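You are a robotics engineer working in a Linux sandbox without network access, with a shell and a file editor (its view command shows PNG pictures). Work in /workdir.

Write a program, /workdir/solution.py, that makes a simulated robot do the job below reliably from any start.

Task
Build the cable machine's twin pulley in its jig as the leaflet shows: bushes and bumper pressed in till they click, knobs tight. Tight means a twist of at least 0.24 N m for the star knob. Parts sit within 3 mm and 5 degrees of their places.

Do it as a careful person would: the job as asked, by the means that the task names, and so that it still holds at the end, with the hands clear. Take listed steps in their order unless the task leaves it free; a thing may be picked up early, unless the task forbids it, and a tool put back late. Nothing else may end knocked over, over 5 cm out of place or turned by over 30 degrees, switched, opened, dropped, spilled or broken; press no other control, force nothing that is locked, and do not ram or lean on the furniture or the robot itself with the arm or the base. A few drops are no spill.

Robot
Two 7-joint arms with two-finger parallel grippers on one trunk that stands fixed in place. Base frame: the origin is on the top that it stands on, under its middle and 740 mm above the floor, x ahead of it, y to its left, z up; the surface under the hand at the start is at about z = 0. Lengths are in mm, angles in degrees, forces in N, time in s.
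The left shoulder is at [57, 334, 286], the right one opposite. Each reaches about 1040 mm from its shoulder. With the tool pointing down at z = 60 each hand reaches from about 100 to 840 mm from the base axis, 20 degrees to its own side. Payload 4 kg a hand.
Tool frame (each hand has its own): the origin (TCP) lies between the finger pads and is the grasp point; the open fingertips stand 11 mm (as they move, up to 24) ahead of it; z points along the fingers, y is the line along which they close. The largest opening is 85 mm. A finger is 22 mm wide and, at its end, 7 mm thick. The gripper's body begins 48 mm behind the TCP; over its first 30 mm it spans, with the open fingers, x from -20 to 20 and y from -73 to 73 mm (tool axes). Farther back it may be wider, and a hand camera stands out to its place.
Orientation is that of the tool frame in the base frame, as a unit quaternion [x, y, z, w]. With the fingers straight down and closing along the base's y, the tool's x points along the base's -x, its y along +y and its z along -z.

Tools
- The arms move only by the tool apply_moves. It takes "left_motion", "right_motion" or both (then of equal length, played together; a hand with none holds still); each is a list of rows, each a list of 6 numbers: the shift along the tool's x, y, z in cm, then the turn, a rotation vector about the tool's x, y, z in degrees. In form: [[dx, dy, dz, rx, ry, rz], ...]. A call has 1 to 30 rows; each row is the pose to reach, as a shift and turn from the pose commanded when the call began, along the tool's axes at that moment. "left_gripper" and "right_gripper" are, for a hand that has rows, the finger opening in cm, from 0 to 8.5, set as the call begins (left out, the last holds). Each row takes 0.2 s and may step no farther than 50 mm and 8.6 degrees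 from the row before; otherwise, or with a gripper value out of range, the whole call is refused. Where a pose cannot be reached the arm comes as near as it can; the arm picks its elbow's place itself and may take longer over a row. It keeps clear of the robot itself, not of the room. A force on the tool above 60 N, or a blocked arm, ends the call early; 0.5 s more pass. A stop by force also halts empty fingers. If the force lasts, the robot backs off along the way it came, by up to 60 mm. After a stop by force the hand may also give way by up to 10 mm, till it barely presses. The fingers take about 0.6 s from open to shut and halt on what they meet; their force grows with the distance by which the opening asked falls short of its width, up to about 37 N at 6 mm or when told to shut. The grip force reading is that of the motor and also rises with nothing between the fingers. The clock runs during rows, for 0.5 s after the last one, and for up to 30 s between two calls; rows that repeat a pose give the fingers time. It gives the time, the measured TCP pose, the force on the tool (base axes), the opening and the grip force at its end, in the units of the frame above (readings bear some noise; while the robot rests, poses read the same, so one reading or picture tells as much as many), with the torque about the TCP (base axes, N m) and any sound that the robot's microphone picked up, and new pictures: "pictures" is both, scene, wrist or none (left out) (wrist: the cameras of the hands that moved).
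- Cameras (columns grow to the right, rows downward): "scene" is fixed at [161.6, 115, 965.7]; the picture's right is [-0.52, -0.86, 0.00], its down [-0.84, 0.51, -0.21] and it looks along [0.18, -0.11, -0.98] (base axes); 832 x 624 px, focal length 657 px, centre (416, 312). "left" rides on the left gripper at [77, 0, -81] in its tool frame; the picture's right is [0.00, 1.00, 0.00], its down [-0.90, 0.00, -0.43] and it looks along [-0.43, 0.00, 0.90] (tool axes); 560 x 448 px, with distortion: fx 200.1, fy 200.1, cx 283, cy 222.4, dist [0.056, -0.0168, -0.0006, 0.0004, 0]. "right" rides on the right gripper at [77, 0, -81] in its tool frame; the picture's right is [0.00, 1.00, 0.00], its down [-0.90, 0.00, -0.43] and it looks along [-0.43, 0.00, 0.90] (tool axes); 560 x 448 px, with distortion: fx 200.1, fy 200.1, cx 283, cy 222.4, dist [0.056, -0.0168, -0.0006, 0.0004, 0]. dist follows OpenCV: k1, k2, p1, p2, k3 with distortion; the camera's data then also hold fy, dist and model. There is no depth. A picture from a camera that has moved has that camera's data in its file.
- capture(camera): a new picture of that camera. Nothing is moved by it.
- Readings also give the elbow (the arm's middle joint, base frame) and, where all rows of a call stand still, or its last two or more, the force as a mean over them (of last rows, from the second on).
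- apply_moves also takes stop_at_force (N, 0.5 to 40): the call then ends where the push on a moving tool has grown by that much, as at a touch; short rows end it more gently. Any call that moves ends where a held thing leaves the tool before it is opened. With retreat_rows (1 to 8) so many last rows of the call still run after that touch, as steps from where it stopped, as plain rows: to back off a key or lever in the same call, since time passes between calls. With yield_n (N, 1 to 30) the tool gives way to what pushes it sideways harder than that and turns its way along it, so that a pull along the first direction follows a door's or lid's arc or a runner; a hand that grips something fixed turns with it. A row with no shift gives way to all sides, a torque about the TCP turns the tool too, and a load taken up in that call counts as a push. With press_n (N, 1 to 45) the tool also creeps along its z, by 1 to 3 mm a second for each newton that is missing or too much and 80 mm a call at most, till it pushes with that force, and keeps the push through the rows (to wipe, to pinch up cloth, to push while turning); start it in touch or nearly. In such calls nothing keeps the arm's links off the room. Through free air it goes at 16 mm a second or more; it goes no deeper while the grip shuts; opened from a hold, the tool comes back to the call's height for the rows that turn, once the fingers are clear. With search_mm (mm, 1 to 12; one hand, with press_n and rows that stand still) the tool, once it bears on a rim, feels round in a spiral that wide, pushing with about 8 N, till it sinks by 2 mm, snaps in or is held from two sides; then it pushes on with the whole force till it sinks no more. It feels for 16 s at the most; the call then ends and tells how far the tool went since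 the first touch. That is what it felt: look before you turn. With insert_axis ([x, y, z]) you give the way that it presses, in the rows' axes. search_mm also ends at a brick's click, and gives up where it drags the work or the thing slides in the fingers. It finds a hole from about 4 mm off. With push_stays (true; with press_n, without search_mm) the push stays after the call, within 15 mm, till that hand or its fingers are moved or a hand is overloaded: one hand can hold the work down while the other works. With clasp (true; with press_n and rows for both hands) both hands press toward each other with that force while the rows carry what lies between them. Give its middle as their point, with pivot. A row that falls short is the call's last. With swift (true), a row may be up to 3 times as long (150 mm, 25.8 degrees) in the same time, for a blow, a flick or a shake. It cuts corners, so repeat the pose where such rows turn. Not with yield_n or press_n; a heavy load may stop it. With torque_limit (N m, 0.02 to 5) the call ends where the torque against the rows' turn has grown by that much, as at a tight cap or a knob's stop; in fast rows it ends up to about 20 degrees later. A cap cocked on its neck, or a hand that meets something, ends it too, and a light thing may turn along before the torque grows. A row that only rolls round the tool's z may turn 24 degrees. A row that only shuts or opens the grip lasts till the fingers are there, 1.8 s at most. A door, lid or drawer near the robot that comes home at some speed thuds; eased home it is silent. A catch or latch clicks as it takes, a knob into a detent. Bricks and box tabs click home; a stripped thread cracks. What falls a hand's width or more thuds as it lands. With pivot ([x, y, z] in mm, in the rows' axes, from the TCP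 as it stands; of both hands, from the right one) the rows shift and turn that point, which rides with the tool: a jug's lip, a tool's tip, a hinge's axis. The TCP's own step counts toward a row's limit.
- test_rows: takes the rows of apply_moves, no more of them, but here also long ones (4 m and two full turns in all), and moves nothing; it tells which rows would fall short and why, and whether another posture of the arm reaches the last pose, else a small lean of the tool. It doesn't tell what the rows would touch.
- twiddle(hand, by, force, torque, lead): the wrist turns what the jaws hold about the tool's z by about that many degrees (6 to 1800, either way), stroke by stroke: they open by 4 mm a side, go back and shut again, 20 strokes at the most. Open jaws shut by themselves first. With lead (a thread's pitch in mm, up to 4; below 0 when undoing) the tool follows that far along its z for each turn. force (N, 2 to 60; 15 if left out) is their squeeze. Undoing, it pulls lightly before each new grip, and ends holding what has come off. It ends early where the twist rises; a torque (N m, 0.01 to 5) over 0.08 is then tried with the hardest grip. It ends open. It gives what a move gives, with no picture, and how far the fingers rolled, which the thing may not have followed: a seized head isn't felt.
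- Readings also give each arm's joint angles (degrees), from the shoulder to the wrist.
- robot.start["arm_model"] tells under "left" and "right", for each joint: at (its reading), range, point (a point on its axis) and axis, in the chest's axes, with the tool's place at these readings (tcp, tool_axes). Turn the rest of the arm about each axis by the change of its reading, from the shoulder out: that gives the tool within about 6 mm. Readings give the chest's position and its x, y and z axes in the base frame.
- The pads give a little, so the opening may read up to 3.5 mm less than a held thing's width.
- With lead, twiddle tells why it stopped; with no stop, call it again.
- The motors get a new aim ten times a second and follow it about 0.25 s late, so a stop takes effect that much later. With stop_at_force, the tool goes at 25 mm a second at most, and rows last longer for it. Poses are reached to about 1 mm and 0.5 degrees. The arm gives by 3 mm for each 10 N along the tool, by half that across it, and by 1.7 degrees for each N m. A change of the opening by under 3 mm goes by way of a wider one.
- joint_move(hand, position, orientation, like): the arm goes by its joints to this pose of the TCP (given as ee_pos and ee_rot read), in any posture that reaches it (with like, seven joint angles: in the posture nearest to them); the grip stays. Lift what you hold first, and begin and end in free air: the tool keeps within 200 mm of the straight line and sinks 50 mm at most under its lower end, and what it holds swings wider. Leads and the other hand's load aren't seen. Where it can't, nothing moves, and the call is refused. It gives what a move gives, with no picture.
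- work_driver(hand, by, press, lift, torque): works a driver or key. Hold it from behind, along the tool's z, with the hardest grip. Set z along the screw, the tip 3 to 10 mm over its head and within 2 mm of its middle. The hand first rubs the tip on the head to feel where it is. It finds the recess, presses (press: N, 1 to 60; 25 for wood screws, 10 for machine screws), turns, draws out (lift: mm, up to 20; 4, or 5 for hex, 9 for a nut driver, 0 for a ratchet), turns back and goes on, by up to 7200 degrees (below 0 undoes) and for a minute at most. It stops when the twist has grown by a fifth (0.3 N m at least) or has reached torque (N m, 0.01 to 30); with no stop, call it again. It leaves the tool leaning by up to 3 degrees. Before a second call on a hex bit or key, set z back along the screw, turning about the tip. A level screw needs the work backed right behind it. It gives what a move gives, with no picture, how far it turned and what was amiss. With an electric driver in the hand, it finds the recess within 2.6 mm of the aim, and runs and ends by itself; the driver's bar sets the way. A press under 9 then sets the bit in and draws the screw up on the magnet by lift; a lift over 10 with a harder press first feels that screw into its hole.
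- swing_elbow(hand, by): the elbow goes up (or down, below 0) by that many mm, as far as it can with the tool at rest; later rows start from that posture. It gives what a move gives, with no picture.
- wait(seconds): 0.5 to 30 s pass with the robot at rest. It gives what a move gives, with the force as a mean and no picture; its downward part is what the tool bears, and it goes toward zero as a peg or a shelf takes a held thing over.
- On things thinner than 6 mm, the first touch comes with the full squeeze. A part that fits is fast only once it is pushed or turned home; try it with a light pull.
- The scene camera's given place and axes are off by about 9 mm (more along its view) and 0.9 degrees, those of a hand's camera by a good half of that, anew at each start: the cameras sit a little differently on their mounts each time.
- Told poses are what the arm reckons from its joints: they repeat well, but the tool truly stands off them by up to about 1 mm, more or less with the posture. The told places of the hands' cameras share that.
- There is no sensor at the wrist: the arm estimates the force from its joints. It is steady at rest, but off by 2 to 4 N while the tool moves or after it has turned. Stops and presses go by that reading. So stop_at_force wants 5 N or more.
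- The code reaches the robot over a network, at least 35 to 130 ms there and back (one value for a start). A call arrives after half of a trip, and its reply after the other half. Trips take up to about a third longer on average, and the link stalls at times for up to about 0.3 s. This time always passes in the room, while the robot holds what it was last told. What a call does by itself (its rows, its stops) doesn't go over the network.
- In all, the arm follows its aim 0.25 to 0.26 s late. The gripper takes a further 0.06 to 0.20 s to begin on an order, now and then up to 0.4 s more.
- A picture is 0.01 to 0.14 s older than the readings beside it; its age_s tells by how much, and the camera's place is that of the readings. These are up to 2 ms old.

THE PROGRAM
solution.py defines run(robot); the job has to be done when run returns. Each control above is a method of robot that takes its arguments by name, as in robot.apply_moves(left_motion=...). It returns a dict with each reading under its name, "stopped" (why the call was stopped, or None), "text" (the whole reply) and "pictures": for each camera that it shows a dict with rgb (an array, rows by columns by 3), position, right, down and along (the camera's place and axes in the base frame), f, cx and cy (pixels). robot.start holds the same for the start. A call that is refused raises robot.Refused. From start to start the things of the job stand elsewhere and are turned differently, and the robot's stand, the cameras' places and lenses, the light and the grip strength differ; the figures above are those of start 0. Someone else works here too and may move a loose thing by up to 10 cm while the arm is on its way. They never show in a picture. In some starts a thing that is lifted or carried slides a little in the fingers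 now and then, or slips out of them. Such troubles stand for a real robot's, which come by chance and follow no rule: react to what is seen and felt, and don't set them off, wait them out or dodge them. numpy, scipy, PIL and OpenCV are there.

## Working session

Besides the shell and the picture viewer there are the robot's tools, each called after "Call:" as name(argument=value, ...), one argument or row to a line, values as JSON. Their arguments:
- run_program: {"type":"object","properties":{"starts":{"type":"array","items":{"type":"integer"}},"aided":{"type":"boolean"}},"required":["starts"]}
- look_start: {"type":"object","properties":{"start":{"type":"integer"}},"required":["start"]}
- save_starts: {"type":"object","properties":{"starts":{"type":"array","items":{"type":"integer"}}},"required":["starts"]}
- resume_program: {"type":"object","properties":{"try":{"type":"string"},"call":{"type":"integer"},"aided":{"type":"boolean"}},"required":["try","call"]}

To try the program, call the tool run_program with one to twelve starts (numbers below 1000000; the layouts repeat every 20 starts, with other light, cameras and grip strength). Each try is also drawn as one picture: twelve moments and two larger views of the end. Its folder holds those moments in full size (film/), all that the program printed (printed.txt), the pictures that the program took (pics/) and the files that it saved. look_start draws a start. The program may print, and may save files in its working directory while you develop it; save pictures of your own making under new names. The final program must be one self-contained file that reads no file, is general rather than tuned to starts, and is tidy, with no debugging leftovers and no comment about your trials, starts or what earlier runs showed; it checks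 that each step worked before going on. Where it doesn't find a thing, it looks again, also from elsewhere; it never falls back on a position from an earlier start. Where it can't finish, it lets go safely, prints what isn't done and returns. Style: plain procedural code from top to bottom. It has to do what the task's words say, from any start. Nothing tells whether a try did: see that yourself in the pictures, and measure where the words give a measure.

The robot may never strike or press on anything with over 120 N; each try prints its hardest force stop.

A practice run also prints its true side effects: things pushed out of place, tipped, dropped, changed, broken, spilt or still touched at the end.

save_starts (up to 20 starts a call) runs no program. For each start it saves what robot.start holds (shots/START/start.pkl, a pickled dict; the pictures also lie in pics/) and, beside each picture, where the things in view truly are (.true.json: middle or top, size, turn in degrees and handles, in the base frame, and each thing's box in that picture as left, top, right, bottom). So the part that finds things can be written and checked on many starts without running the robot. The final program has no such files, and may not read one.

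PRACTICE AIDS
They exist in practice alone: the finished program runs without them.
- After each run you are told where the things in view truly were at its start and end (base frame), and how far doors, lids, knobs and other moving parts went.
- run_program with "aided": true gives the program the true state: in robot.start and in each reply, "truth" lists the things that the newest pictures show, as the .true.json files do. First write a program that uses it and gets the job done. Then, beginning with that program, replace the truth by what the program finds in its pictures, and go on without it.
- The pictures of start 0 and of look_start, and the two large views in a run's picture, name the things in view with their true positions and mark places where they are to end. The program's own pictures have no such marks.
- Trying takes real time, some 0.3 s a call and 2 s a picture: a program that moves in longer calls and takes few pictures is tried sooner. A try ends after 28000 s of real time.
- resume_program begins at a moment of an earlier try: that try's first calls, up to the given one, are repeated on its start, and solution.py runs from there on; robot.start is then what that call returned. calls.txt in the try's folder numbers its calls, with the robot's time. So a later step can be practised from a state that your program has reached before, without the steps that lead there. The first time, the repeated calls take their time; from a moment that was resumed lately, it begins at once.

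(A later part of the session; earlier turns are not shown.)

Call:
run_program(
  starts=[7,9,17,18,19,1,3,4,2,5,8,13],
  aided=true,
)

```text
start 7: the program ran to its end; ended at 1034 s after 541 calls; force stops 0; side effects: none; picture: runs/015_start7/film.png
truly, at the start (base frame, mm): short spacer middle [249.0, 161.0, 5.0], turned 140.0 degrees; pulley wheel middle [425.0, 131.0, 10.0], turned 130.0 degrees; cable guard middle [89.0, -10.0, 20.0], turned -56.0 degrees; short spacer middle [433.0, -126.0, 5.0], turned 99.0 degrees; pulley wheel middle [146.0, -417.0, 10.0], turned 118.0 degrees; cable guard middle [406.0, -341.0, 20.0], turned 118.0 degrees; long spacer middle [426.0, -181.0, 20.0], turned 101.0 degrees; cover plate middle [486.0, -140.0, 15.0], turned -90.0 degrees; brass bush middle [331.0, 88.0, 14.0], turned 87.0 degrees; star knob middle [463.0, 44.0, 9.0], turned -56.0 degrees; brass bush middle [252.0, -322.0, 14.0], turned -88.0 degrees; star knob middle [427.0, -417.0, 9.0], turned 44.0 degrees; rubber bumper middle [305.0, -308.0, 9.0], turned 83.0 degrees; pulley leaflet middle [660.0, -124.0, 133.0], turned -95.0 degrees; locker eight key middle [464.0, 240.0, 6.0], turned -92.0 degrees; worn valve middle [406.0, -570.0, 24.0], turned -90.0 degrees
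truly, at the end (base frame, mm): pulley wheel middle [375.0, -186.0, 30.0], turned 131.0 degrees; cable guard middle [376.0, -49.0, 29.0], turned -64.0 degrees; pulley wheel middle [376.0, -94.0, 30.0], turned 125.0 degrees; cable guard middle [375.0, -231.0, 29.0], turned 115.0 degrees; long spacer middle [375.0, -140.0, 29.0], turned -173.0 degrees; cover plate middle [376.0, -140.0, 51.0], turned -90.0 degrees; star knob middle [376.0, -94.0, 63.0], turned -109.0 degrees; star knob middle [376.0, -186.0, 63.0], turned -13.0 degrees; rubber bumper middle [376.0, -140.0, 64.0], turned 80.0 degrees; pulley frame middle [376.0, -140.0, 38.0], turned -90.0 degrees; pulley leaflet middle [660.0, -124.0, 133.0], turned -95.0 degrees; tap lever middle [323.0, -510.0, 9.0], turned -90.0 degrees; locker ten key middle [374.0, 240.0, 6.0], turned -85.0 degrees; locker thirteen key middle [284.0, 240.0, 6.0], turned -86.0 degrees; tap bonnet middle [246.0, -510.0, 21.0], turned -90.0 degrees; locker eight key middle [464.0, 240.0, 6.0], turned -92.0 degrees

start 9: the program ran to its end; ended at 146 s after 96 calls; force stops 0; side effects: none; picture: runs/015_start9/film.png
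truly, at the start (base frame, mm): short spacer middle [398.0, 14.0, 5.0], turned 117.0 degrees; pulley wheel middle [323.0, 119.0, 10.0], turned 130.0 degrees; cable guard middle [191.0, -57.0, 20.0], turned -15.0 degrees; short spacer middle [103.0, -38.0, 5.0], turned -111.0 degrees; pulley wheel middle [383.0, -283.0, 10.0], turned -61.0 degrees; cable guard middle [198.0, -362.0, 20.0], turned 61.0 degrees; long spacer middle [335.0, 50.0, 20.0], turned 100.0 degrees; cover plate middle [386.0, -90.0, 15.0], turned -90.0 degrees; brass bush middle [61.0, 75.0, 14.0], turned -170.0 degrees; star knob middle [408.0, 84.0, 9.0], turned -117.0 degrees; brass bush middle [224.0, -252.0, 14.0], turned 171.0 degrees; star knob middle [109.0, -153.0, 9.0], turned -130.0 degrees; rubber bumper middle [250.0, -340.0, 9.0], turned 123.0 degrees; pulley leaflet middle [555.0, -66.0, 133.0], turned -91.0 degrees; tap leaflet middle [465.0, -610.0, 133.0], turned -90.0 degrees; locker eight key middle [364.0, 290.0, 6.0], turned -92.0 degrees
truly, at the end (base frame, mm): short spacer middle [398.0, 14.0, 5.0], turned 117.0 degrees; pulley wheel middle [323.0, 119.0, 10.0], turned 130.0 degrees; cable guard middle [191.0, -57.0, 20.0], turned -15.0 degrees; short spacer middle [276.0, -136.0, 15.0], turned -117.0 degrees; pulley wheel middle [383.0, -283.0, 10.0], turned -61.0 degrees; cable guard middle [198.0, -362.0, 20.0], turned 61.0 degrees; long spacer middle [335.0, 50.0, 20.0], turned 100.0 degrees; cover plate middle [386.0, -90.0, 15.0], turned -90.0 degrees; brass bush middle [61.0, 75.0, 14.0], turned -170.0 degrees; star knob middle [408.0, 84.0, 9.0], turned -117.0 degrees; brass bush middle [224.0, -252.0, 14.0], turned 171.0 degrees; star knob middle [109.0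, -153.0, 9.0], turned -130.0 degrees; rubber bumper middle [250.0, -340.0, 9.0], turned 123.0 degrees; tap lever middle [223.0, -460.0, 9.0], turned -90.0 degrees; locker ten key middle [274.0, 290.0, 6.0], turned -85.0 degrees; locker thirteen key middle [184.0, 290.0, 6.0], turned -86.0 degrees
Stopped: no short spacer is to be seen. Not done: short spacer, wheel, wheel, bush, bush, long spacer, guard, guard, cover, knob, knob, bumper.

start 17: the program ran to its end; ended at 975 s after 589 calls; force stops 0; side effects: none; picture: runs/015_start17/film.png
truly, at the start (base frame, mm): short spacer middle [260.0, 12.0, 5.0], turned 64.0 degrees; pulley wheel middle [196.0, 364.0, 10.0], turned 129.0 degrees; cable guard middle [418.0, 193.0, 20.0], turned -41.0 degrees; short spacer middle [270.0, -159.0, 5.0], turned 120.0 degrees; pulley wheel middle [492.0, -162.0, 10.0], turned -168.0 degrees; cable guard middle [166.0, 45.0, 20.0], turned 22.0 degrees; long spacer middle [135.0, 111.0, 20.0], turned -159.0 degrees; cover plate middle [486.0, 60.0, 15.0], turned -90.0 degrees; brass bush middle [262.0, 158.0, 14.0], turned 52.0 degrees; star knob middle [301.0, 96.0, 9.0], turned 87.0 degrees; brass bush middle [313.0, -84.0, 14.0], turned -145.0 degrees; star knob middle [77.0, 168.0, 9.0], turned 28.0 degrees; rubber bumper middle [230.0, -105.0, 9.0], turned 74.0 degrees; tap leaflet middle [565.0, -460.0, 133.0], turned -90.0 degrees; worn valve middle [406.0, -370.0, 24.0], turned -90.0 degrees; tap lever middle [323.0, -310.0, 9.0], turned -90.0 degrees
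truly, at the end (base frame, mm): pulley wheel middle [376.0, 107.0, 30.0], turned 137.0 degrees; pulley wheel middle [376.0, 14.0, 30.0], turned 118.0 degrees; cable guard middle [376.0, -30.0, 29.0], turned 22.0 degrees; cover plate middle [376.0, 61.0, 51.0], turned -90.0 degrees; star knob middle [376.0, 14.0, 63.0], turned 86.0 degrees; star knob middle [376.0, 106.0, 69.0], turned 75.0 degrees; rubber bumper middle [230.0, -105.0, 9.0], turned 74.0 degrees; pulley frame middle [376.0, 60.0, 38.0], turned -90.0 degrees; pulley leaflet middle [665.0, 178.0, 133.0], turned -85.0 degrees; locker ten key middle [374.0, 440.0, 6.0], turned -85.0 degrees; locker thirteen key middle [284.0, 440.0, 6.0], turned -86.0 degrees; locker eight key middle [464.0, 440.0, 6.0], turned -92.0 degrees; locker eleven key middle [246.0, 623.0, 6.0], turned -6.0 degrees; locker one key middle [284.0, 506.0, 6.0], turned -79.0 degrees; locker five key middle [374.0, 505.0, 6.0], turned -97.0 degrees; locker six key middle [464.0, 504.0, 6.0], turned -100.0 degrees
Stopped: the knob doesn't get tight. Not done: knob, bumper.

start 18: the program ran to its end; ended at 410 s after 325 calls; force stops 0; side effects: none; picture: runs/015_start18/film.png
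truly, at the start (base frame, mm): short spacer middle [271.0, 206.0, 5.0], turned 109.0 degrees; pulley wheel middle [242.0, 282.0, 10.0], turned 45.0 degrees; cable guard middle [184.0, 106.0, 20.0], turned 51.0 degrees; short spacer middle [128.0, -63.0, 5.0], turned 109.0 degrees; pulley wheel middle [183.0, -165.0, 10.0], turned 165.0 degrees; cable guard middle [355.0, -155.0, 20.0], turned -162.0 degrees; long spacer middle [182.0, -37.0, 20.0], turned 124.0 degrees; cover plate middle [386.0, 10.0, 15.0], turned -90.0 degrees; brass bush middle [341.0, 162.0, 14.0], turned -143.0 degrees; star knob middle [11.0, -87.0, 9.0], turned -144.0 degrees; brass bush middle [170.0, -313.0, 14.0], turned -88.0 degrees; star knob middle [149.0, 15.0, 9.0], turned -159.0 degrees; rubber bumper middle [312.0, -225.0, 9.0], turned 103.0 degrees; tap leaflet middle [465.0, -510.0, 133.0], turned -90.0 degrees; pulley leaflet middle [553.0, 64.0, 133.0], turned -89.0 degrees; pulley frame middle [276.0, 10.0, 38.0], turned -90.0 degrees
truly, at the end (base frame, mm): pulley wheel middle [276.0, 57.0, 31.0], turned 48.0 degrees; cable guard middle [184.0, 106.0, 20.0], turned 51.0 degrees; pulley wheel middle [276.0, -36.0, 30.0], turned 167.0 degrees; cable guard middle [355.0, -155.0, 20.0], turned -162.0 degrees; long spacer middle [182.0, -37.0, 20.0], turned 124.0 degrees; cover plate middle [386.0, 10.0, 15.0], turned -90.0 degrees; brass bush middle [276.0, -36.0, 35.0], turned -143.0 degrees; star knob middle [11.0, -87.0, 9.0], turned -144.0 degrees; brass bush middle [272.0, 83.0, 47.0], turned -18.0 degrees; star knob middle [149.0, 15.0, 9.0], turned -159.0 degrees; rubber bumper middle [312.0, -225.0, 9.0], turned 103.0 degrees; tap lever middle [223.0, -360.0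, 9.0], turned -90.0 degrees; locker ten key middle [274.0, 390.0, 6.0], turned -85.0 degrees; locker thirteen key middle [184.0, 390.0, 6.0], turned -86.0 degrees; worn valve middle [306.0, -420.0, 24.0], turned -90.0 degrees; valve spring middle [226.0, -420.0, 11.0], turned -90.0 degrees
Stopped: no bush is to be seen. Not done: bush, long spacer, guard, guard, cover, knob, knob, bumper.

start 19: the program ran to its end; ended at 386 s after 241 calls; force stops 0; side effects: none; picture: runs/015_start19/film.png
truly, at the start (base frame, mm): short spacer middle [516.0, 155.0, 5.0], turned -176.0 degrees; pulley wheel middle [283.0, 203.0, 10.0], turned -90.0 degrees; cable guard middle [261.0, 128.0, 20.0], turned -74.0 degrees; short spacer middle [216.0, 189.0, 5.0], turned -99.0 degrees; pulley wheel middle [405.0, -233.0, 10.0], turned -109.0 degrees; cable guard middle [277.0, -266.0, 20.0], turned 130.0 degrees; long spacer middle [148.0, -16.0, 20.0], turned 104.0 degrees; cover plate middle [486.0, 10.0, 15.0], turned -90.0 degrees; brass bush middle [208.0, 84.0, 14.0], turned -23.0 degrees; star knob middle [428.0, 175.0, 9.0], turned 2.0 degrees; brass bush middle [201.0, -227.0, 14.0], turned -165.0 degrees; star knob middle [225.0, -81.0, 9.0], turned 20.0 degrees; rubber bumper middle [191.0, 23.0, 9.0], turned -164.0 degrees; pulley leaflet middle [662.0, -58.0, 133.0], turned -93.0 degrees; locker six key middle [464.0, 454.0, 6.0], turned -100.0 degrees; locker eight key middle [464.0, 390.0, 6.0], turned -92.0 degrees
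truly, at the end (base frame, mm): pulley wheel middle [376.0, 56.0, 30.0], turned -90.0 degrees; cable guard middle [261.0, 128.0, 20.0], turned -74.0 degrees; pulley wheel middle [376.0, -36.0, 30.0], turned -107.0 degrees; cable guard middle [277.0, -266.0, 20.0], turned 130.0 degrees; long spacer middle [148.0, -16.0, 20.0], turned 104.0 degrees; cover plate middle [486.0, 10.0, 15.0], turned -90.0 degrees; brass bush middle [213.0, -17.0, 11.0], turned 174.0 degrees; star knob middle [428.0, 175.0, 9.0], turned 2.0 degrees; brass bush middle [376.0, -36.0, 35.0], turned -162.0 degrees; star knob middle [225.0, -81.0, 9.0], turned 20.0 degrees; rubber bumper middle [191.0, 23.0, 9.0], turned -164.0 degrees; tap bonnet middle [246.0, -360.0, 21.0], turned -90.0 degrees; locker thirteen key middle [284.0, 390.0, 6.0], turned -86.0 degrees; tap lever middle [323.0, -360.0, 9.0], turned -90.0 degrees; new valve middle [246.0, -420.0, 24.0], turned -90.0 degrees; locker one key middle [284.0, 456.0, 6.0], turned -79.0 degrees
Stopped: no bush is to be seen. Not done: bush, long spacer, guard, guard, cover, knob, knob, bumper.

start 1: the program ran to its end; ended at 346 s after 254 calls; force stops 0; side effects: none; picture: runs/015_start1/film.png
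truly, at the start (base frame, mm): short spacer middle [313.0, -152.0, 5.0], turned 169.0 degrees; pulley wheel middle [429.0, 185.0, 10.0], turned 156.0 degrees; cable guard middle [134.0, 200.0, 20.0], turned 122.0 degrees; short spacer middle [248.0, 11.0, 5.0], turned 56.0 degrees; pulley wheel middle [168.0, 14.0, 10.0], turned 29.0 degrees; cable guard middle [99.0, -23.0, 20.0], turned -133.0 degrees; long spacer middle [362.0, 192.0, 20.0], turned -121.0 degrees; cover plate middle [436.0, 10.0, 15.0], turned -90.0 degrees; brass bush middle [204.0, 229.0, 14.0], turned 176.0 degrees; star knob middle [185.0, 164.0, 9.0], turned -108.0 degrees; brass bush middle [220.0, -216.0, 14.0], turned 144.0 degrees; star knob middle [392.0, -184.0, 9.0], turned 66.0 degrees; rubber bumper middle [194.0, -126.0, 9.0], turned -80.0 degrees; locker eight key middle [414.0, 390.0, 6.0], turned -92.0 degrees; locker ten key middle [324.0, 390.0, 6.0], turned -85.0 degrees; locker six key middle [414.0, 454.0, 6.0], turned -100.0 degrees
truly, at the end (base frame, mm): short spacer middle [313.0, -152.0, 5.0], turned 155.0 degrees; pulley wheel middle [428.0, 178.0, 10.0], turned 152.0 degrees; cable guard middle [136.0, 196.0, 20.0], turned 130.0 degrees; short spacer middle [245.0, 14.0, 5.0], turned 73.0 degrees; pulley wheel middle [207.0, -1.0, 10.0], turned 33.0 degrees; cable guard middle [99.0, -23.0, 20.0], turned -133.0 degrees; long spacer middle [361.0, 190.0, 20.0], turned -128.0 degrees; cover plate middle [434.0, 9.0, 15.0], turned -90.0 degrees; brass bush middle [205.0, 218.0, 14.0], turned 172.0 degrees; star knob middle [155.0, 162.0, 9.0], turned -72.0 degrees; brass bush middle [219.0, -214.0, 14.0], turned 139.0 degrees; rubber bumper middle [193.0,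 -126.0, 9.0], turned -72.0 degrees; pulley frame middle [326.0, 10.0, 38.0], turned -90.0 degrees; locker thirteen key middle [234.0, 390.0, 6.0], turned -86.0 degrees; locker ten key middle [324.0, 390.0, 6.0], turned -85.0 degrees; locker one key middle [234.0, 456.0, 6.0], turned -79.0 degrees

start 3: the program ran to its end; ended at 432 s after 315 calls; force stops 0; side effects: none; picture: runs/015_start3/film.png
truly, at the start (base frame, mm): short spacer middle [236.0, -56.0, 5.0], turned -31.0 degrees; pulley wheel middle [149.0, 254.0, 10.0], turned -78.0 degrees; cable guard middle [348.0, 284.0, 20.0], turned -83.0 degrees; short spacer middle [103.0, -172.0, 5.0], turned 166.0 degrees; pulley wheel middle [401.0, -135.0, 10.0], turned -146.0 degrees; cable guard middle [537.0, -106.0, 20.0], turned 40.0 degrees; long spacer middle [199.0, 113.0, 20.0], turned -68.0 degrees; cover plate middle [486.0, 60.0, 15.0], turned -90.0 degrees; brass bush middle [254.0, 203.0, 14.0], turned 2.0 degrees; star knob middle [460.0, 230.0, 9.0], turned -173.0 degrees; brass bush middle [263.0, -121.0, 14.0], turned -153.0 degrees; star knob middle [296.0, 61.0, 9.0], turned -81.0 degrees; rubber bumper middle [425.0, -235.0, 9.0], turned 132.0 degrees; pulley leaflet middle [640.0, 159.0, 133.0], turned -91.0 degrees; tap leaflet middle [565.0, -460.0, 133.0], turned -90.0 degrees; worn valve middle [406.0, -370.0, 24.0], turned -90.0 degrees
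truly, at the end (base frame, mm): short spacer middle [236.0, -52.0, 5.0], turned -23.0 degrees; pulley wheel middle [149.0, 248.0, 10.0], turned -78.0 degrees; cable guard middle [341.0, 273.0, 20.0], turned -107.0 degrees; short spacer middle [103.0, -171.0, 5.0], turned 152.0 degrees; pulley wheel middle [397.0, -131.0, 10.0], turned -140.0 degrees; cable guard middle [525.0, -101.0, 20.0], turned 55.0 degrees; long spacer middle [198.0, 109.0, 20.0], turned -44.0 degrees; cover plate middle [477.0, 62.0, 15.0], turned -90.0 degrees; brass bush middle [229.0, 185.0, 11.0], turned -59.0 degrees; star knob middle [483.0, 204.0, 16.0], turned -116.0 degrees; brass bush middle [261.0, -113.0, 14.0], turned -176.0 degrees; star knob middle [305.0, 91.0, 9.0], turned 105.0 degrees; pulley leaflet middle [640.0, 159.0, 133.0], turned -91.0 degrees; pulley frame middle [376.0, 60.0, 38.0], turned -90.0 degrees; locker eight key middle [464.0, 440.0, 6.0], turned -92.0 degrees; locker ten key middle [374.0, 440.0, 6.0], turned -85.0 degrees

start 4: the program ran to its end; ended at 372 s after 278 calls; force stops 0; side effects: none; picture: runs/015_start4/film.png
truly, at the start (base frame, mm): short spacer middle [238.0, 59.0, 5.0], turned 116.0 degrees; pulley wheel middle [79.0, 186.0, 10.0], turned 133.0 degrees; cable guard middle [202.0, 298.0, 20.0], turned 164.0 degrees; short spacer middle [318.0, -176.0, 5.0], turned -56.0 degrees; pulley wheel middle [245.0, -157.0, 10.0], turned 24.0 degrees; cable guard middle [501.0, -100.0, 20.0], turned 98.0 degrees; long spacer middle [423.0, -173.0, 20.0], turned 38.0 degrees; cover plate middle [486.0, 60.0, 15.0], turned -90.0 degrees; brass bush middle [282.0, -14.0, 14.0], turned -59.0 degrees; star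 knob middle [451.0, 252.0, 9.0], turned -31.0 degrees; brass bush middle [238.0, 141.0, 14.0], turned -143.0 degrees; star knob middle [464.0, 199.0, 9.0], turned 178.0 degrees; rubber bumper middle [294.0, 193.0, 9.0], turned 120.0 degrees; pulley leaflet middle [653.0, 20.0, 133.0], turned -86.0 degrees; pulley frame middle [376.0, 60.0, 38.0], turned -90.0 degrees; tap lever middle [323.0, -310.0, 9.0], turned -90.0 degrees
truly, at the end (base frame, mm): short spacer middle [292.0, 111.0, 5.0], turned 113.0 degrees; pulley wheel middle [88.0, 202.0, 10.0], turned 136.0 degrees; cable guard middle [200.0, 287.0, 20.0], turned 162.0 degrees; short spacer middle [316.0, -209.0, 5.0], turned -72.0 degrees; pulley wheel middle [243.0, -138.0, 10.0], turned 24.0 degrees; cable guard middle [497.0, -98.0, 20.0], turned 89.0 degrees; long spacer middle [423.0, -173.0, 20.0], turned 34.0 degrees; cover plate middle [481.0, 61.0, 15.0], turned -90.0 degrees; brass bush middle [276.0, -4.0, 14.0], turned -38.0 degrees; star knob middle [608.0, 259.0, 9.0], turned -159.0 degrees; brass bush middle [236.0, 139.0, 14.0], turned -143.0 degrees; star knob middle [528.0, 199.0, 9.0], turned 4.0 degrees; rubber bumper middle [416.0, 247.0, 9.0], turned -137.0 degrees; locker eight key middle [464.0, 440.0, 6.0], turned -92.0 degrees; pulley leaflet middle [680.0, 10.0, 133.0], turned -93.0 degrees; locker six key middle [464.0, 505.0, 6.0], turned -100.0 degrees

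start 2: the program ran to its end; ended at 410 s after 297 calls; force stops 0; side effects: none; picture: runs/015_start2/film.png
truly, at the start (base frame, mm): short spacer middle [311.0, 173.0, 5.0], turned 92.0 degrees; pulley wheel middle [182.0, 269.0, 10.0], turned -37.0 degrees; cable guard middle [336.0, -66.0, 20.0], turned -46.0 degrees; short spacer middle [332.0, 23.0, 5.0], turned -14.0 degrees; pulley wheel middle [226.0, -237.0, 10.0], turned 44.0 degrees; cable guard middle [180.0, -160.0, 20.0], turned 67.0 degrees; long spacer middle [368.0, -245.0, 20.0], turned 55.0 degrees; cover plate middle [386.0, -40.0, 15.0], turned -90.0 degrees; brass bush middle [258.0, 156.0, 14.0], turned -150.0 degrees; star knob middle [159.0, 144.0, 9.0], turned -52.0 degrees; brass bush middle [144.0, -280.0, 14.0], turned 162.0 degrees; star knob middle [136.0, -80.0, 9.0], turned -124.0 degrees; rubber bumper middle [398.0, -187.0, 9.0], turned -34.0 degrees; pulley leaflet middle [561.0, -62.0, 133.0], turned -92.0 degrees; locker eight key middle [364.0, 340.0, 6.0], turned -92.0 degrees; locker ten key middle [274.0, 340.0, 6.0], turned -85.0 degrees
truly, at the end (base frame, mm): short spacer middle [302.0, 263.0, 5.0], turned 109.0 degrees; pulley wheel middle [179.0, 301.0, 10.0], turned -39.0 degrees; cable guard middle [344.0, -63.0, 17.0], turned -69.0 degrees; short spacer middle [332.0, 22.0, 5.0], turned -9.0 degrees; pulley wheel middle [222.0, -297.0, 10.0], turned 37.0 degrees; cable guard middle [191.0, -159.0, 8.0], turned -165.0 degrees; long spacer middle [368.0, -245.0, 20.0], turned 55.0 degrees; cover plate middle [384.0, -41.0, 15.0], turned -90.0 degrees; brass bush middle [268.0, 255.0, 14.0], turned -149.0 degrees; star knob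 middle [230.0, 96.0, 9.0], turned 133.0 degrees; brass bush middle [124.0, -218.0, 11.0], turned 71.0 degrees; star knob middle [136.0, -80.0, 9.0], turned -124.0 degrees; rubber bumper middle [396.0, -187.0, 9.0], turned -31.0 degrees; pulley frame middle [276.0, -40.0, 38.0], turned -90.0 degrees; pulley leaflet middle [561.0, -62.0, 133.0], turned -92.0 degrees; tap leaflet middle [465.0, -560.0, 133.0], turned -90.0 degrees

start 5: the program ran to its end; ended at 448 s after 363 calls; force stops 0; side effects: none; picture: runs/015_start5/film.png
truly, at the start (base frame, mm): short spacer middle [232.0, 31.0, 5.0], turned 113.0 degrees; pulley wheel middle [332.0, 204.0, 10.0], turned -77.0 degrees; cable guard middle [68.0, 217.0, 20.0], turned 89.0 degrees; short spacer middle [161.0, -18.0, 5.0], turned 127.0 degrees; pulley wheel middle [287.0, -269.0, 10.0], turned 128.0 degrees; cable guard middle [393.0, 106.0, 20.0], turned -168.0 degrees; long spacer middle [450.0, 136.0, 20.0], turned -174.0 degrees; cover plate middle [436.0, -40.0, 15.0], turned -90.0 degrees; brass bush middle [170.0, 89.0, 14.0], turned -102.0 degrees; star knob middle [428.0, 247.0, 9.0], turned 154.0 degrees; brass bush middle [208.0, -324.0, 14.0], turned 170.0 degrees; star knob middle [234.0, 89.0, 9.0], turned -20.0 degrees; rubber bumper middle [392.0, -237.0, 9.0], turned -168.0 degrees; pulley leaflet middle [623.0, 11.0, 133.0], turned -90.0 degrees; locker eight key middle [414.0, 340.0, 6.0], turned -92.0 degrees; locker six key middle [414.0, 405.0, 6.0], turned -100.0 degrees
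truly, at the end (base frame, mm): short spacer middle [229.0, 31.0, 5.0], turned 129.0 degrees; pulley wheel middle [337.0, 157.0, 10.0], turned -79.0 degrees; cable guard middle [65.0, 216.0, 20.0], turned 90.0 degrees; short spacer middle [160.0, -20.0, 5.0], turned 107.0 degrees; pulley wheel middle [292.0, -196.0, 10.0], turned 131.0 degrees; cable guard middle [387.0, 96.0, 20.0], turned -125.0 degrees; long spacer middle [456.0, 148.0, 8.0], turned 165.0 degrees; cover plate middle [432.0, -38.0, 15.0], turned -91.0 degrees; brass bush middle [169.0, 91.0, 14.0], turned -97.0 degrees; star knob middle [408.0, 179.0, 9.0], turned -116.0 degrees; brass bush middle [218.0, -308.0, 11.0], turned 139.0 degrees; star knob middle [218.0, 111.0, 9.0], turned -89.0 degrees; rubber bumper middle [372.0, -343.0, 11.0], turned 160.0 degrees; locker eight key middle [414.0, 340.0, 6.0], turned -92.0 degrees; locker ten key middle [324.0, 340.0, 6.0], turned -85.0 degrees; locker six key middle [414.0, 405.0, 6.0], turned -100.0 degrees

start 8: the program ran to its end; ended at 488 s after 351 calls; force stops 0; side effects: none; picture: runs/015_start8/film.png
truly, at the start (base frame, mm): short spacer middle [442.0, 149.0, 5.0], turned 67.0 degrees; pulley wheel middle [315.0, 293.0, 10.0], turned 108.0 degrees; cable guard middle [135.0, 236.0, 20.0], turned 177.0 degrees; short spacer middle [229.0, -78.0, 5.0], turned 133.0 degrees; pulley wheel middle [308.0, -202.0, 10.0], turned -163.0 degrees; cable guard middle [177.0, -37.0, 20.0], turned 57.0 degrees; long spacer middle [422.0, -207.0, 20.0], turned -60.0 degrees; cover plate middle [436.0, 10.0, 15.0], turned -90.0 degrees; brass bush middle [187.0, 199.0, 14.0], turned -152.0 degrees; star knob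 middle [413.0, 253.0, 9.0], turned -47.0 degrees; brass bush middle [161.0, -143.0, 14.0], turned -63.0 degrees; star knob middle [249.0, 34.0, 9.0], turned -143.0 degrees; rubber bumper middle [426.0, -154.0, 9.0], turned -47.0 degrees; pulley leaflet middle [608.0, -29.0, 133.0], turned -86.0 degrees; locker eight key middle [414.0, 390.0, 6.0], turned -92.0 degrees; pulley frame middle [326.0, 10.0, 38.0], turned -90.0 degrees
truly, at the end (base frame, mm): short spacer middle [437.0, 89.0, 22.0], turned -41.0 degrees; pulley wheel middle [306.0, 234.0, 10.0], turned 116.0 degrees; cable guard middle [135.0, 235.0, 20.0], turned 179.0 degrees; short spacer middle [228.0, -78.0, 5.0], turned 112.0 degrees; pulley wheel middle [308.0, -156.0, 10.0], turned -164.0 degrees; cable guard middle [173.0, 23.0, 8.0], turned 135.0 degrees; long spacer middle [375.0, -248.0, 8.0], turned -93.0 degrees; cover plate middle [424.0, 10.0, 15.0], turned -89.0 degrees; brass bush middle [187.0, 77.0, 11.0], turned 175.0 degrees; star knob middle [420.0, 278.0, 9.0], turned 24.0 degrees; brass bush middle [208.0, -38.0, 11.0], turned 6.0 degrees; star knob middle [250.0, 93.0, 9.0], turned 149.0 degrees; rubber bumper middle [445.0, -185.0, 11.0], turned 29.0 degrees; locker eight key middle [414.0, 390.0, 6.0], turned -92.0 degrees; locker ten key middle [324.0, 390.0, 6.0], turned -85.0 degrees; locker six key middle [414.0, 454.0, 6.0], turned -100.0 degrees

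start 13: the program ran to its end; ended at 490 s after 347 calls; force stops 0; side effects: none; picture: runs/015_start13/film.png
truly, at the start (base frame, mm): short spacer middle [304.0, 197.0, 5.0], turned 21.0 degrees; pulley wheel middle [395.0, 304.0, 10.0], turned 1.0 degrees; cable guard middle [342.0, 382.0, 20.0], turned 15.0 degrees; pulley wheel middle [266.0, -210.0, 10.0], turned -31.0 degrees; long spacer middle [300.0, -65.0, 20.0], turned -73.0 degrees; cover plate middle [486.0, 60.0, 15.0], turned -90.0 degrees; brass bush middle [552.0, 321.0, 14.0], turned 175.0 degrees; star knob middle [291.0, 116.0, 9.0], turned -21.0 degrees; brass bush middle [419.0, -232.0, 14.0], turned -93.0 degrees; star knob middle [281.0, 341.0, 9.0], turned -145.0 degrees; rubber bumper middle [279.0, 26.0, 9.0], turned 102.0 degrees; pulley leaflet middle [650.0, 16.0, 133.0], turned -95.0 degrees; tap lever middle [323.0, -310.0, 9.0], turned -90.0 degrees; pulley frame middle [376.0, 60.0, 38.0], turned -90.0 degrees; worn valve middle [406.0, -370.0, 24.0], turned -90.0 degrees; tap bonnet middle [246.0, -310.0, 21.0], turned -90.0 degrees
truly, at the end (base frame, mm): short spacer middle [304.0, 197.0, 5.0], turned 3.0 degrees; pulley wheel middle [393.0, 234.0, 10.0], turned 3.0 degrees; cable guard middle [319.0, 449.0, 8.0], turned -169.0 degrees; short spacer middle [153.0, -250.0, 5.0], turned -31.0 degrees; pulley wheel middle [267.0, -272.0, 10.0], turned -35.0 degrees; cable guard middle [127.0, -20.0, 20.0], turned -137.0 degrees; long spacer middle [299.0, -62.0, 8.0], turned -174.0 degrees; cover plate middle [482.0, 60.0, 15.0], turned -91.0 degrees; star knob middle [218.0, 123.0, 9.0], turned -88.0 degrees; brass bush middle [441.0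, -282.0, 14.0], turned 125.0 degrees; star knob middle [271.0, 338.0, 9.0], turned -132.0 degrees; rubber bumper middle [313.0, 96.0, 9.0], turned 124.0 degrees; locker thirteen key middle [284.0, 440.0, 6.0], turned -85.0 degrees; locker one key middle [284.0, 506.0, 6.0], turned -79.0 degrees; locker ten key middle [374.0, 440.0, 6.0], turned -85.0 degrees; locker five key middle [374.0, 505.0, 6.0], turned -97.0 degrees
```

```bash
cd /workdir
for s in 18 19; do echo "#### $s"; sed -n '/==== bush/,$p' runs/015_start$s/log.txt | cut -c1-210 | head -40; done; echo "#### 17";  sed -n '/==== knob/,$p' runs/015_start17/log.txt | cut -c1-230; echo "#### 7";  sed -n '/==== knob/,$p' runs/015_start7/log.txt | cut -c1-230 | grep -E "twi|after|press"
```

```text
#### 18
[144] ==== bush -46.0 255.8
[146] plan right [342.  160.9  34.4 -89.9   0. ] 40 2
[148] look bush [342.  160.9] [340.6 163.1] 0.8
[155] closed 24.8 [340.  163.3  33.3 -89.8  -0.2] [-0.1  0.  33.3] (array([338.9, 163. ]), 0.3636004328727722) ([340.0, 162.0, 14.0], [0.0, 28.0], 0, -143.0)
[159]   slide 0.5 0.915012 0.915012 [277.  -34.7 125.3 -89.9  -0.3] [-0.1  0.  33.3] ([276.0, -37.0, 105.0], [91.0, 119.0], 0, -143.0)
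[164]   lower 30.8  [  0.1  -0.3 -48.2  -0.5  -0.2] 24.8
[172]    HEARD heard: snap
[172]   press -0.2 True d): the force on the tool changed by as mu [0.8, 0.9, 3.2]
[175] after True ([276.0, -36.0, 35.0], [21.0, 49.0], 0, -143.0)
[175] ==== bush 46.0 290.9
[197] plan right [ 174.9 -297.1   28.9 -283.6   55. ] 40 2
[200] look bush [ 171.  -313.1] [ 170.9 -313.4] 0.85
[207] closed 24.8 [ 174.6 -297.5   28.8 -283.8   55. ] [-14.2  -0.   29.9] (array([ 170.8, -313.2]), 0.41266489028930664) ([170.0, -313.0, 14.0], [0.0, 28.0], 0, -88.0)
[279]    STOPPED stopped in row 1 (right hand): the arm was blocked (arm near the robot's body); the commanded pose is now the measured one
[280]    STOPPED stopped in row 1 (right hand): the arm was blocked (arm near the robot's body); the commanded pose is now the measured one
[281] plan right [186.    0.   34.4 -49.1   0. ] 40 4
[282]    STOPPED stopped in row 1 (right hand): the arm was blocked (arm near the robot's body); the commanded pose is now the measured one
[283] look bush [186.   0.] [185.9   0.3] 0.87
[284]    OUT OF REACH apply_moves time_s: 356.2 | left_ee_pos: [340.3, 619.9, 365.2] | left_ee_rot: [0.865, -0.501, -0.001, 0.0] | left_ft_force: [1.0, 0.6, -0.2] | left_ft_torque: [-0.09, 0.28, -0.13] | left_o
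[285]    OUT OF REACH apply_moves time_s: 357.0 | left_ee_pos: [340.3, 619.9, 365.2] | left_ee_rot: [0.865, -0.501, -0.001, 0.0] | left_ft_force: [1.1, 0.5, -0.9] | left_ft_torque: [-0.05, 0.29, -0.12] | left_o
[286]    OUT OF REACH apply_moves time_s: 357.9 | left_ee_pos: [340.3, 619.9, 365.2] | left_ee_rot: [0.865, -0.501, -0.001, 0.0] | left_ft_force: [0.9, 0.4, -0.9] | left_ft_torque: [-0.06, 0.23, -0.13] | left_o
[287]    OUT OF REACH apply_moves time_s: 358.7 | left_ee_pos: [340.3, 619.9, 365.2] | left_ee_rot: [0.865, -0.501, -0.001, 0.0] | left_ft_force: [1.2, 0.1, -1.0] | left_ft_torque: [-0.03, 0.28, -0.11] | left_o
[288]    OUT OF REACH apply_moves time_s: 359.5 | left_ee_pos: [340.3, 619.9, 365.2] | left_ee_rot: [0.865, -0.501, -0.001, 0.0] | left_ft_force: [1.1, 0.1, -0.9] | left_ft_torque: [-0.04, 0.3, -0.1] | left_ope
[290] closed 24.8 [ 176.1   11.    29.2 -221.3   53.5] [-14.9   0.   29. ] (array([187.2,   1.2]), 0.3818584680557251) ([186.0, 0.0, 14.0], [0.0, 29.0], 2, -30.0)
[294]   slide -2.5 0.1946926 0.1449579 [276.1  72.5 120.  -89.8  -0.2] [-14.9   0.   29. ] ([276.0, 69.0, 99.0], [80.0, 119.0], 53, 103.0)
[297]   lower 64.7 ): the force on the tool changed by as muc [  0.1   2.2 -14.3  -0.4   0.2] 23.6
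[298]   slide 2.0 0.23972404 0.21263346 [276.3  74.3  93.7 -90.3   0.2] [-14.9   0.   29. ] ([276.0, 70.0, 75.0], [57.0, 92.0], 62, 91.0)
[299]   search 36.8 ): it sank and bears again, or is held fro [  0.    0.  -44.5  -0.5  -7.6] 23.6
[307]   press -9.0 False  [-3.1, -3.0, 15.6]
[310] after False ([272.0, 83.0, 47.0], [30.0, 64.0], 95, -18.0)
#### 19
[178] ==== bush -46.0 301.5
[180] plan right [208.5  83.6  34.4 -87.9   0. ] 40 2
[182] look bush [208.5  83.6] [207.6  85.3] 0.84
[189] closed 24.4 [207.7  85.6  34.7 -88.2   0.3] [-0.5 -0.  34.7] (array([208.1,  84.9]), 0.3309325575828552) ([208.0, 84.0, 14.0], [0.0, 28.0], 0, -23.0)
[190] LOST bush [208.5  85.2 124.8 -88.1   0.2] time_s: 313.6 | left_ee_pos: [339.9, 620.0, 364.9] | left_ee_rot: [0.867, -0.499, 0.0, 0.0] | left_ft_force: [1.6, -0.9, 0.4] | left_ft_torque: [-0.02, 0.27, -0.2
[191]    HEARD heard: thud
[191]    STOPPED stopped in row 2 (right hand): the held thing left the tool; the commanded pose is now the measured one
[195] plan left [ 201.  -225.4   34.4   90.4    0. ] 40 2
[197] look bush [ 201.  -225.4] [ 201.6 -227.2] 0.8
[204] closed 23.9 [ 201.2 -227.4   33.8   90.2    0.2] [-0.3 -0.  33.8] (array([ 201.3, -227.3]), 0.3020344376564026) ([201.0, -227.0, 14.0], [0.0, 28.0], 0, -164.0)
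[208]   slide -0.5 0.79695797 0.79695797 [375.2 -35.9 125.   90.2  -0.1] [-0.3 -0.  33.8] ([374.0, -36.0, 105.0], [91.0, 120.0], 1, -164.0)
[213]   lower 45.7 ): the force on the tool changed by as muc [ -0.2   0.6 -33.3   0.1   0.2] 23.9
[214]   slide 0.5 0.696596 0.696596 [376.1 -36.1  79.5  90.2   0.2] [-0.3 -0.  33.8] ([375.0, -36.0, 60.0], [46.0, 74.0], 0, -164.0)
[215]   search 30.8 : it sank and bears again, or is held from [  0.    0.  -48.2  -0.4   0.1] 23.7
[223]    HEARD heard: snap
[223]   press -0.2 True  [-3.4, 7.8, 31.8]
[226] after True ([376.0, -36.0, 35.0], [21.0, 49.0], 0, -162.0)
[226] ==== bush 46.0 370.3
#### 17
[392] ==== knob -46.0 511.8
[396] plan right [ 300.    95.3   26.7 -169.5    0. ] 48 2
[398] look knob [300.   95.3] [300.8  94.8] 0.87
[405] closed 31.6 [ 299.8   94.1   26.6 -169.4   -0.3] [ 1.2 -0.  26.6] (array([297.2,  94.7]), 0.011580455116927624) ([301.0, 96.0, 9.0], [0.0, 18.0], 1, 87.0)
[409]   slide -0.5 0.674894 0.674894 [375.8  12.1 118.  -90.3  -0.2] [ 1.2 -0.  26.6] ([376.0, 14.0, 101.0], [92.0, 110.0], 1, 166.0)
[414]   lower 62.5  [ -0.5   0.1 -16.5   0.2  -0. ] 31.6
[418]   twiddle 6.5 970.0 None
[419]   twiddle 4.7 720.0 None
[420]   twiddle 3.1 476.0 the twist at the wrist rose to the torque asked for
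[439]    HEARD heard: pop
[452]    HEARD heard: snap
[452]   twist 0.62 0.07 [-3.  4. 24. 32. 35. 36. 37. 43. 44. 50. 70. 83.] 32.5
[453]    HEARD heard: pop
[457] after True ([376.0, 14.0, 63.0], [54.0, 72.0], 0, 86.0)
[457] ==== knob 46.0 775.6
[460] plan right [ 76.5 167.3  26.7 -86.2   0. ] 48 2
[462] look knob [ 76.5 167.3] [ 76.8 166.4] 0.88
[469] closed 31.9 [ 76.9 166.6  26.6 -86.6   0.3] [-0.3 -0.  26.6] (array([ 76.7, 166.1]), 0.7424336671829224) ([77.0, 167.0, 9.0], [0.0, 18.0], 1, 28.0)
[473]   slide 0.0 0.7474856 0.7474856 [376.5 106.5 117.4 -90.1  -0.1] [-0.3 -0.  26.6] ([376.0, 107.0, 100.0], [90.0, 109.0], 1, 24.0)
[478]   lower 62.8  [ -0.    0.1 -16.2   0.1  -0.1] 31.6
[482]   twiddle 9.2 11.0 it has come off its thread and is still held
[502]    HEARD heard: snap
[504]    HEARD heard: pop
[512]    HEARD heard: snap
[513]    HEARD heard: pop
[515]   twist 0.07 -0.07 [-8. -5. -5. -4. -4. -2.  1.  3.  4.  4.  8. 10.] 31.9
[518]   twiddle -0.1 1.0 it has come off its thread and is still held
[547]    HEARD heard: snap
[548]    HEARD heard: pop
[551]   twist 0.11 -0.11 [-5. -3. -1.  1.  5.  5.  6.  7.  9.  9. 10. 16.] 31.3
[552]    HEARD heard: snap
[553]    HEARD heard: pop
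[554]    HEARD heard: snap
[554]   twiddle -0.5 2.0 it has come off its thread and is still held
[555]    HEARD heard: pop
[583]    HEARD heard: snap
[584]    HEARD heard: pop
[587]   twist 0.06 -0.11 [-6. -3. -3. -1.  0.  1.  1.  1.  2.  5.  6.  9.] 31.3
[589]    HEARD heard: snap
#### 7
[402]   twiddle 4.9 1010.0 None
[403]   twiddle 2.6 720.0 None
[404]   twiddle 1.6 489.0 the twist at the wrist rose to the torque asked for
[437]   twist 0.28 0.03 [-2.  4. 12. 14. 14. 20. 21. 21. 22. 22. 28. 40.] 32.3
[442] after True ([376.0, -185.0, 63.0], [54.0, 72.0], 0, -13.0)
[468]   twiddle 6.4 890.0 None
[469]   twiddle 3.9 710.0 None
[470]   twiddle 1.1 607.0 the twist at the wrist rose to the torque asked for
[503]   twist 0.34 0.14 [-8. -1.  3. 11. 12. 14. 15. 20. 24. 27. 38. 46.] 31.4
[508] after True ([376.0, -94.0, 63.0], [54.0, 72.0], 0, -109.0)
[538]   press -0.4 False  [-4.2, -2.1, 34.1]
[541] after True ([376.0, -140.0, 64.0], [55.0, 73.0], 0, 80.0)
```

```bash
cd /workdir && for s in 1 3 4; do grep -E "DROP|LOST" runs/015_start$s/log.txt | sed -E 's/\[[-0-9. ]+\] \(/(/' | cut -c1-130; done; grep -E "LOST|moved" runs/015_start{2,5,8,13,7,17}/log.txt | cut -c1-120
```

```text
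[54] DROP bush [ 219.3 -216.2] ([219.0, -214.0, 14.0], [0.0, 28.0], 0, 139.0)
[70] DROP knob [ 391.  -184.7] ([535.0, -172.0, 9.0], [0.0, 18.0], 0, 71.0)
[81] DROP short spacer [ 312.4 -152. ] ([313.0, -152.0, 5.0], [0.0, 10.0], 0, 155.0)
[97] DROP bumper [ 192.9 -125.8] ([193.0, -126.0, 9.0], [0.0, 18.0], 0, -72.0)
[111] DROP short spacer [246.6  11.2] ([244.0, 14.0, 5.0], [0.0, 10.0], 0, 69.0)
[122] DROP wheel [168.3  13.5] ([207.0, -1.0, 10.0], [0.0, 20.0], 0, 33.0)
[136] DROP knob [184.  162.8] ([155.0, 162.0, 9.0], [0.0, 18.0], 180, -72.0)
[152] DROP wheel [428.  184.7] ([428.0, 178.0, 10.0], [0.0, 20.0], 0, 152.0)
[166] DROP long spacer [361.2 192.2] ([361.0, 190.0, 20.0], [0.0, 39.0], 0, -128.0)
[197] DROP guard [132.2 199.6] ([136.0, 196.0, 20.0], [0.0, 39.0], 0, 130.0)
[211] DROP bush [202.2 227.8] ([205.0, 218.0, 14.0], [0.0, 28.0], 0, 172.0)
[226] DROP cover ([434.0, 9.0, 15.0], [12.0, 17.0], 0, -90.0)
[52] DROP bumper [ 423.8 -236.2] ([296.0, -275.0, 11.0], [-4.0, 26.0], 87, -39.0)
[68] DROP short spacer [ 103.6 -172.3] ([103.0, -171.0, 5.0], [0.0, 10.0], 0, 152.0)
[79] DROP wheel [ 401.8 -134.7] ([397.0, -131.0, 10.0], [0.0, 20.0], 0, -140.0)
[93] DROP bush [ 264.  -120.3] ([261.0, -113.0, 14.0], [0.0, 28.0], 0, -176.0)
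[108] DROP guard [ 536.2 -107. ] ([525.0, -101.0, 20.0], [0.0, 39.0], 0, 55.0)
[124] DROP short spacer [236.6 -56.9] ([236.0, -52.0, 5.0], [0.0, 10.0], 0, -23.0)
[140] DROP knob [296.1  59.5] ([305.0, 91.0, 9.0], [0.0, 18.0], 180, 105.0)
[154] DROP long spacer [199.5 112.3] ([198.0, 109.0, 20.0], [0.0, 39.0], 0, -44.0)
[168] DROP bush [254.2 201.6] ([229.0, 185.0, 11.0], [-7.0, 29.0], 80, -59.0)
[184] DROP knob [461.  231.5] ([483.0, 204.0, 16.0], [0.0, 31.0], 90, -116.0)
[226] DROP wheel [149.6 252.8] ([149.0, 248.0, 10.0], [0.0, 20.0], 0, -78.0)
[240] DROP guard [349.  284.1] ([341.0, 273.0, 20.0], [0.0, 39.0], 0, -107.0)
[255] DROP cover ([477.0, 62.0, 15.0], [12.0, 17.0], 0, -90.0)
[52] DROP short spacer [ 318.1 -176.3] ([316.0, -209.0, 5.0], [0.0, 10.0], 0, -72.0)
[66] DROP long spacer [ 423.6 -172.6] ([423.0, -173.0, 20.0], [0.0, 39.0], 0, 34.0)
[82] DROP wheel [ 244.6 -157.8] ([243.0, -138.0, 10.0], [0.0, 20.0], 0, 24.0)
[98] DROP guard [ 500.5 -100.5] ([497.0, -98.0, 20.0], [0.0, 39.0], 0, 89.0)
[112] DROP bush [282.7 -14.3] ([276.0, -4.0, 14.0], [0.0, 28.0], 0, -38.0)
[136] DROP bush [239. 140.] ([236.0, 139.0, 14.0], [0.0, 28.0], 0, -143.0)
[165] DROP wheel [ 79.4 185.5] ([88.0, 202.0, 10.0], [0.0, 20.0], 0, 136.0)
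[179] DROP bumper [294.8 192.4] ([416.0, 247.0, 9.0], [0.0, 18.0], 180, -137.0)
[195] DROP knob [463.6 198.9] ([451.0, 252.0, 9.0], [0.0, 18.0], 0, -31.0)
[207] DROP knob [451.3 252.1] ([528.0, 199.0, 9.0], [0.0, 18.0], 180, 4.0)
[223] DROP guard [202.5 297.3] ([200.0, 287.0, 20.0], [0.0, 39.0], 0, 162.0)
[238] DROP cover ([481.0, 61.0, 15.0], [12.0, 17.0], 0, -90.0)
runs/015_start2/log.txt:[206] moved [array([265. , 231.3])]
runs/015_start8/log.txt:[124] moved []
runs/015_start17/log.txt:[157] moved [array([175.6, 275.3])]
```

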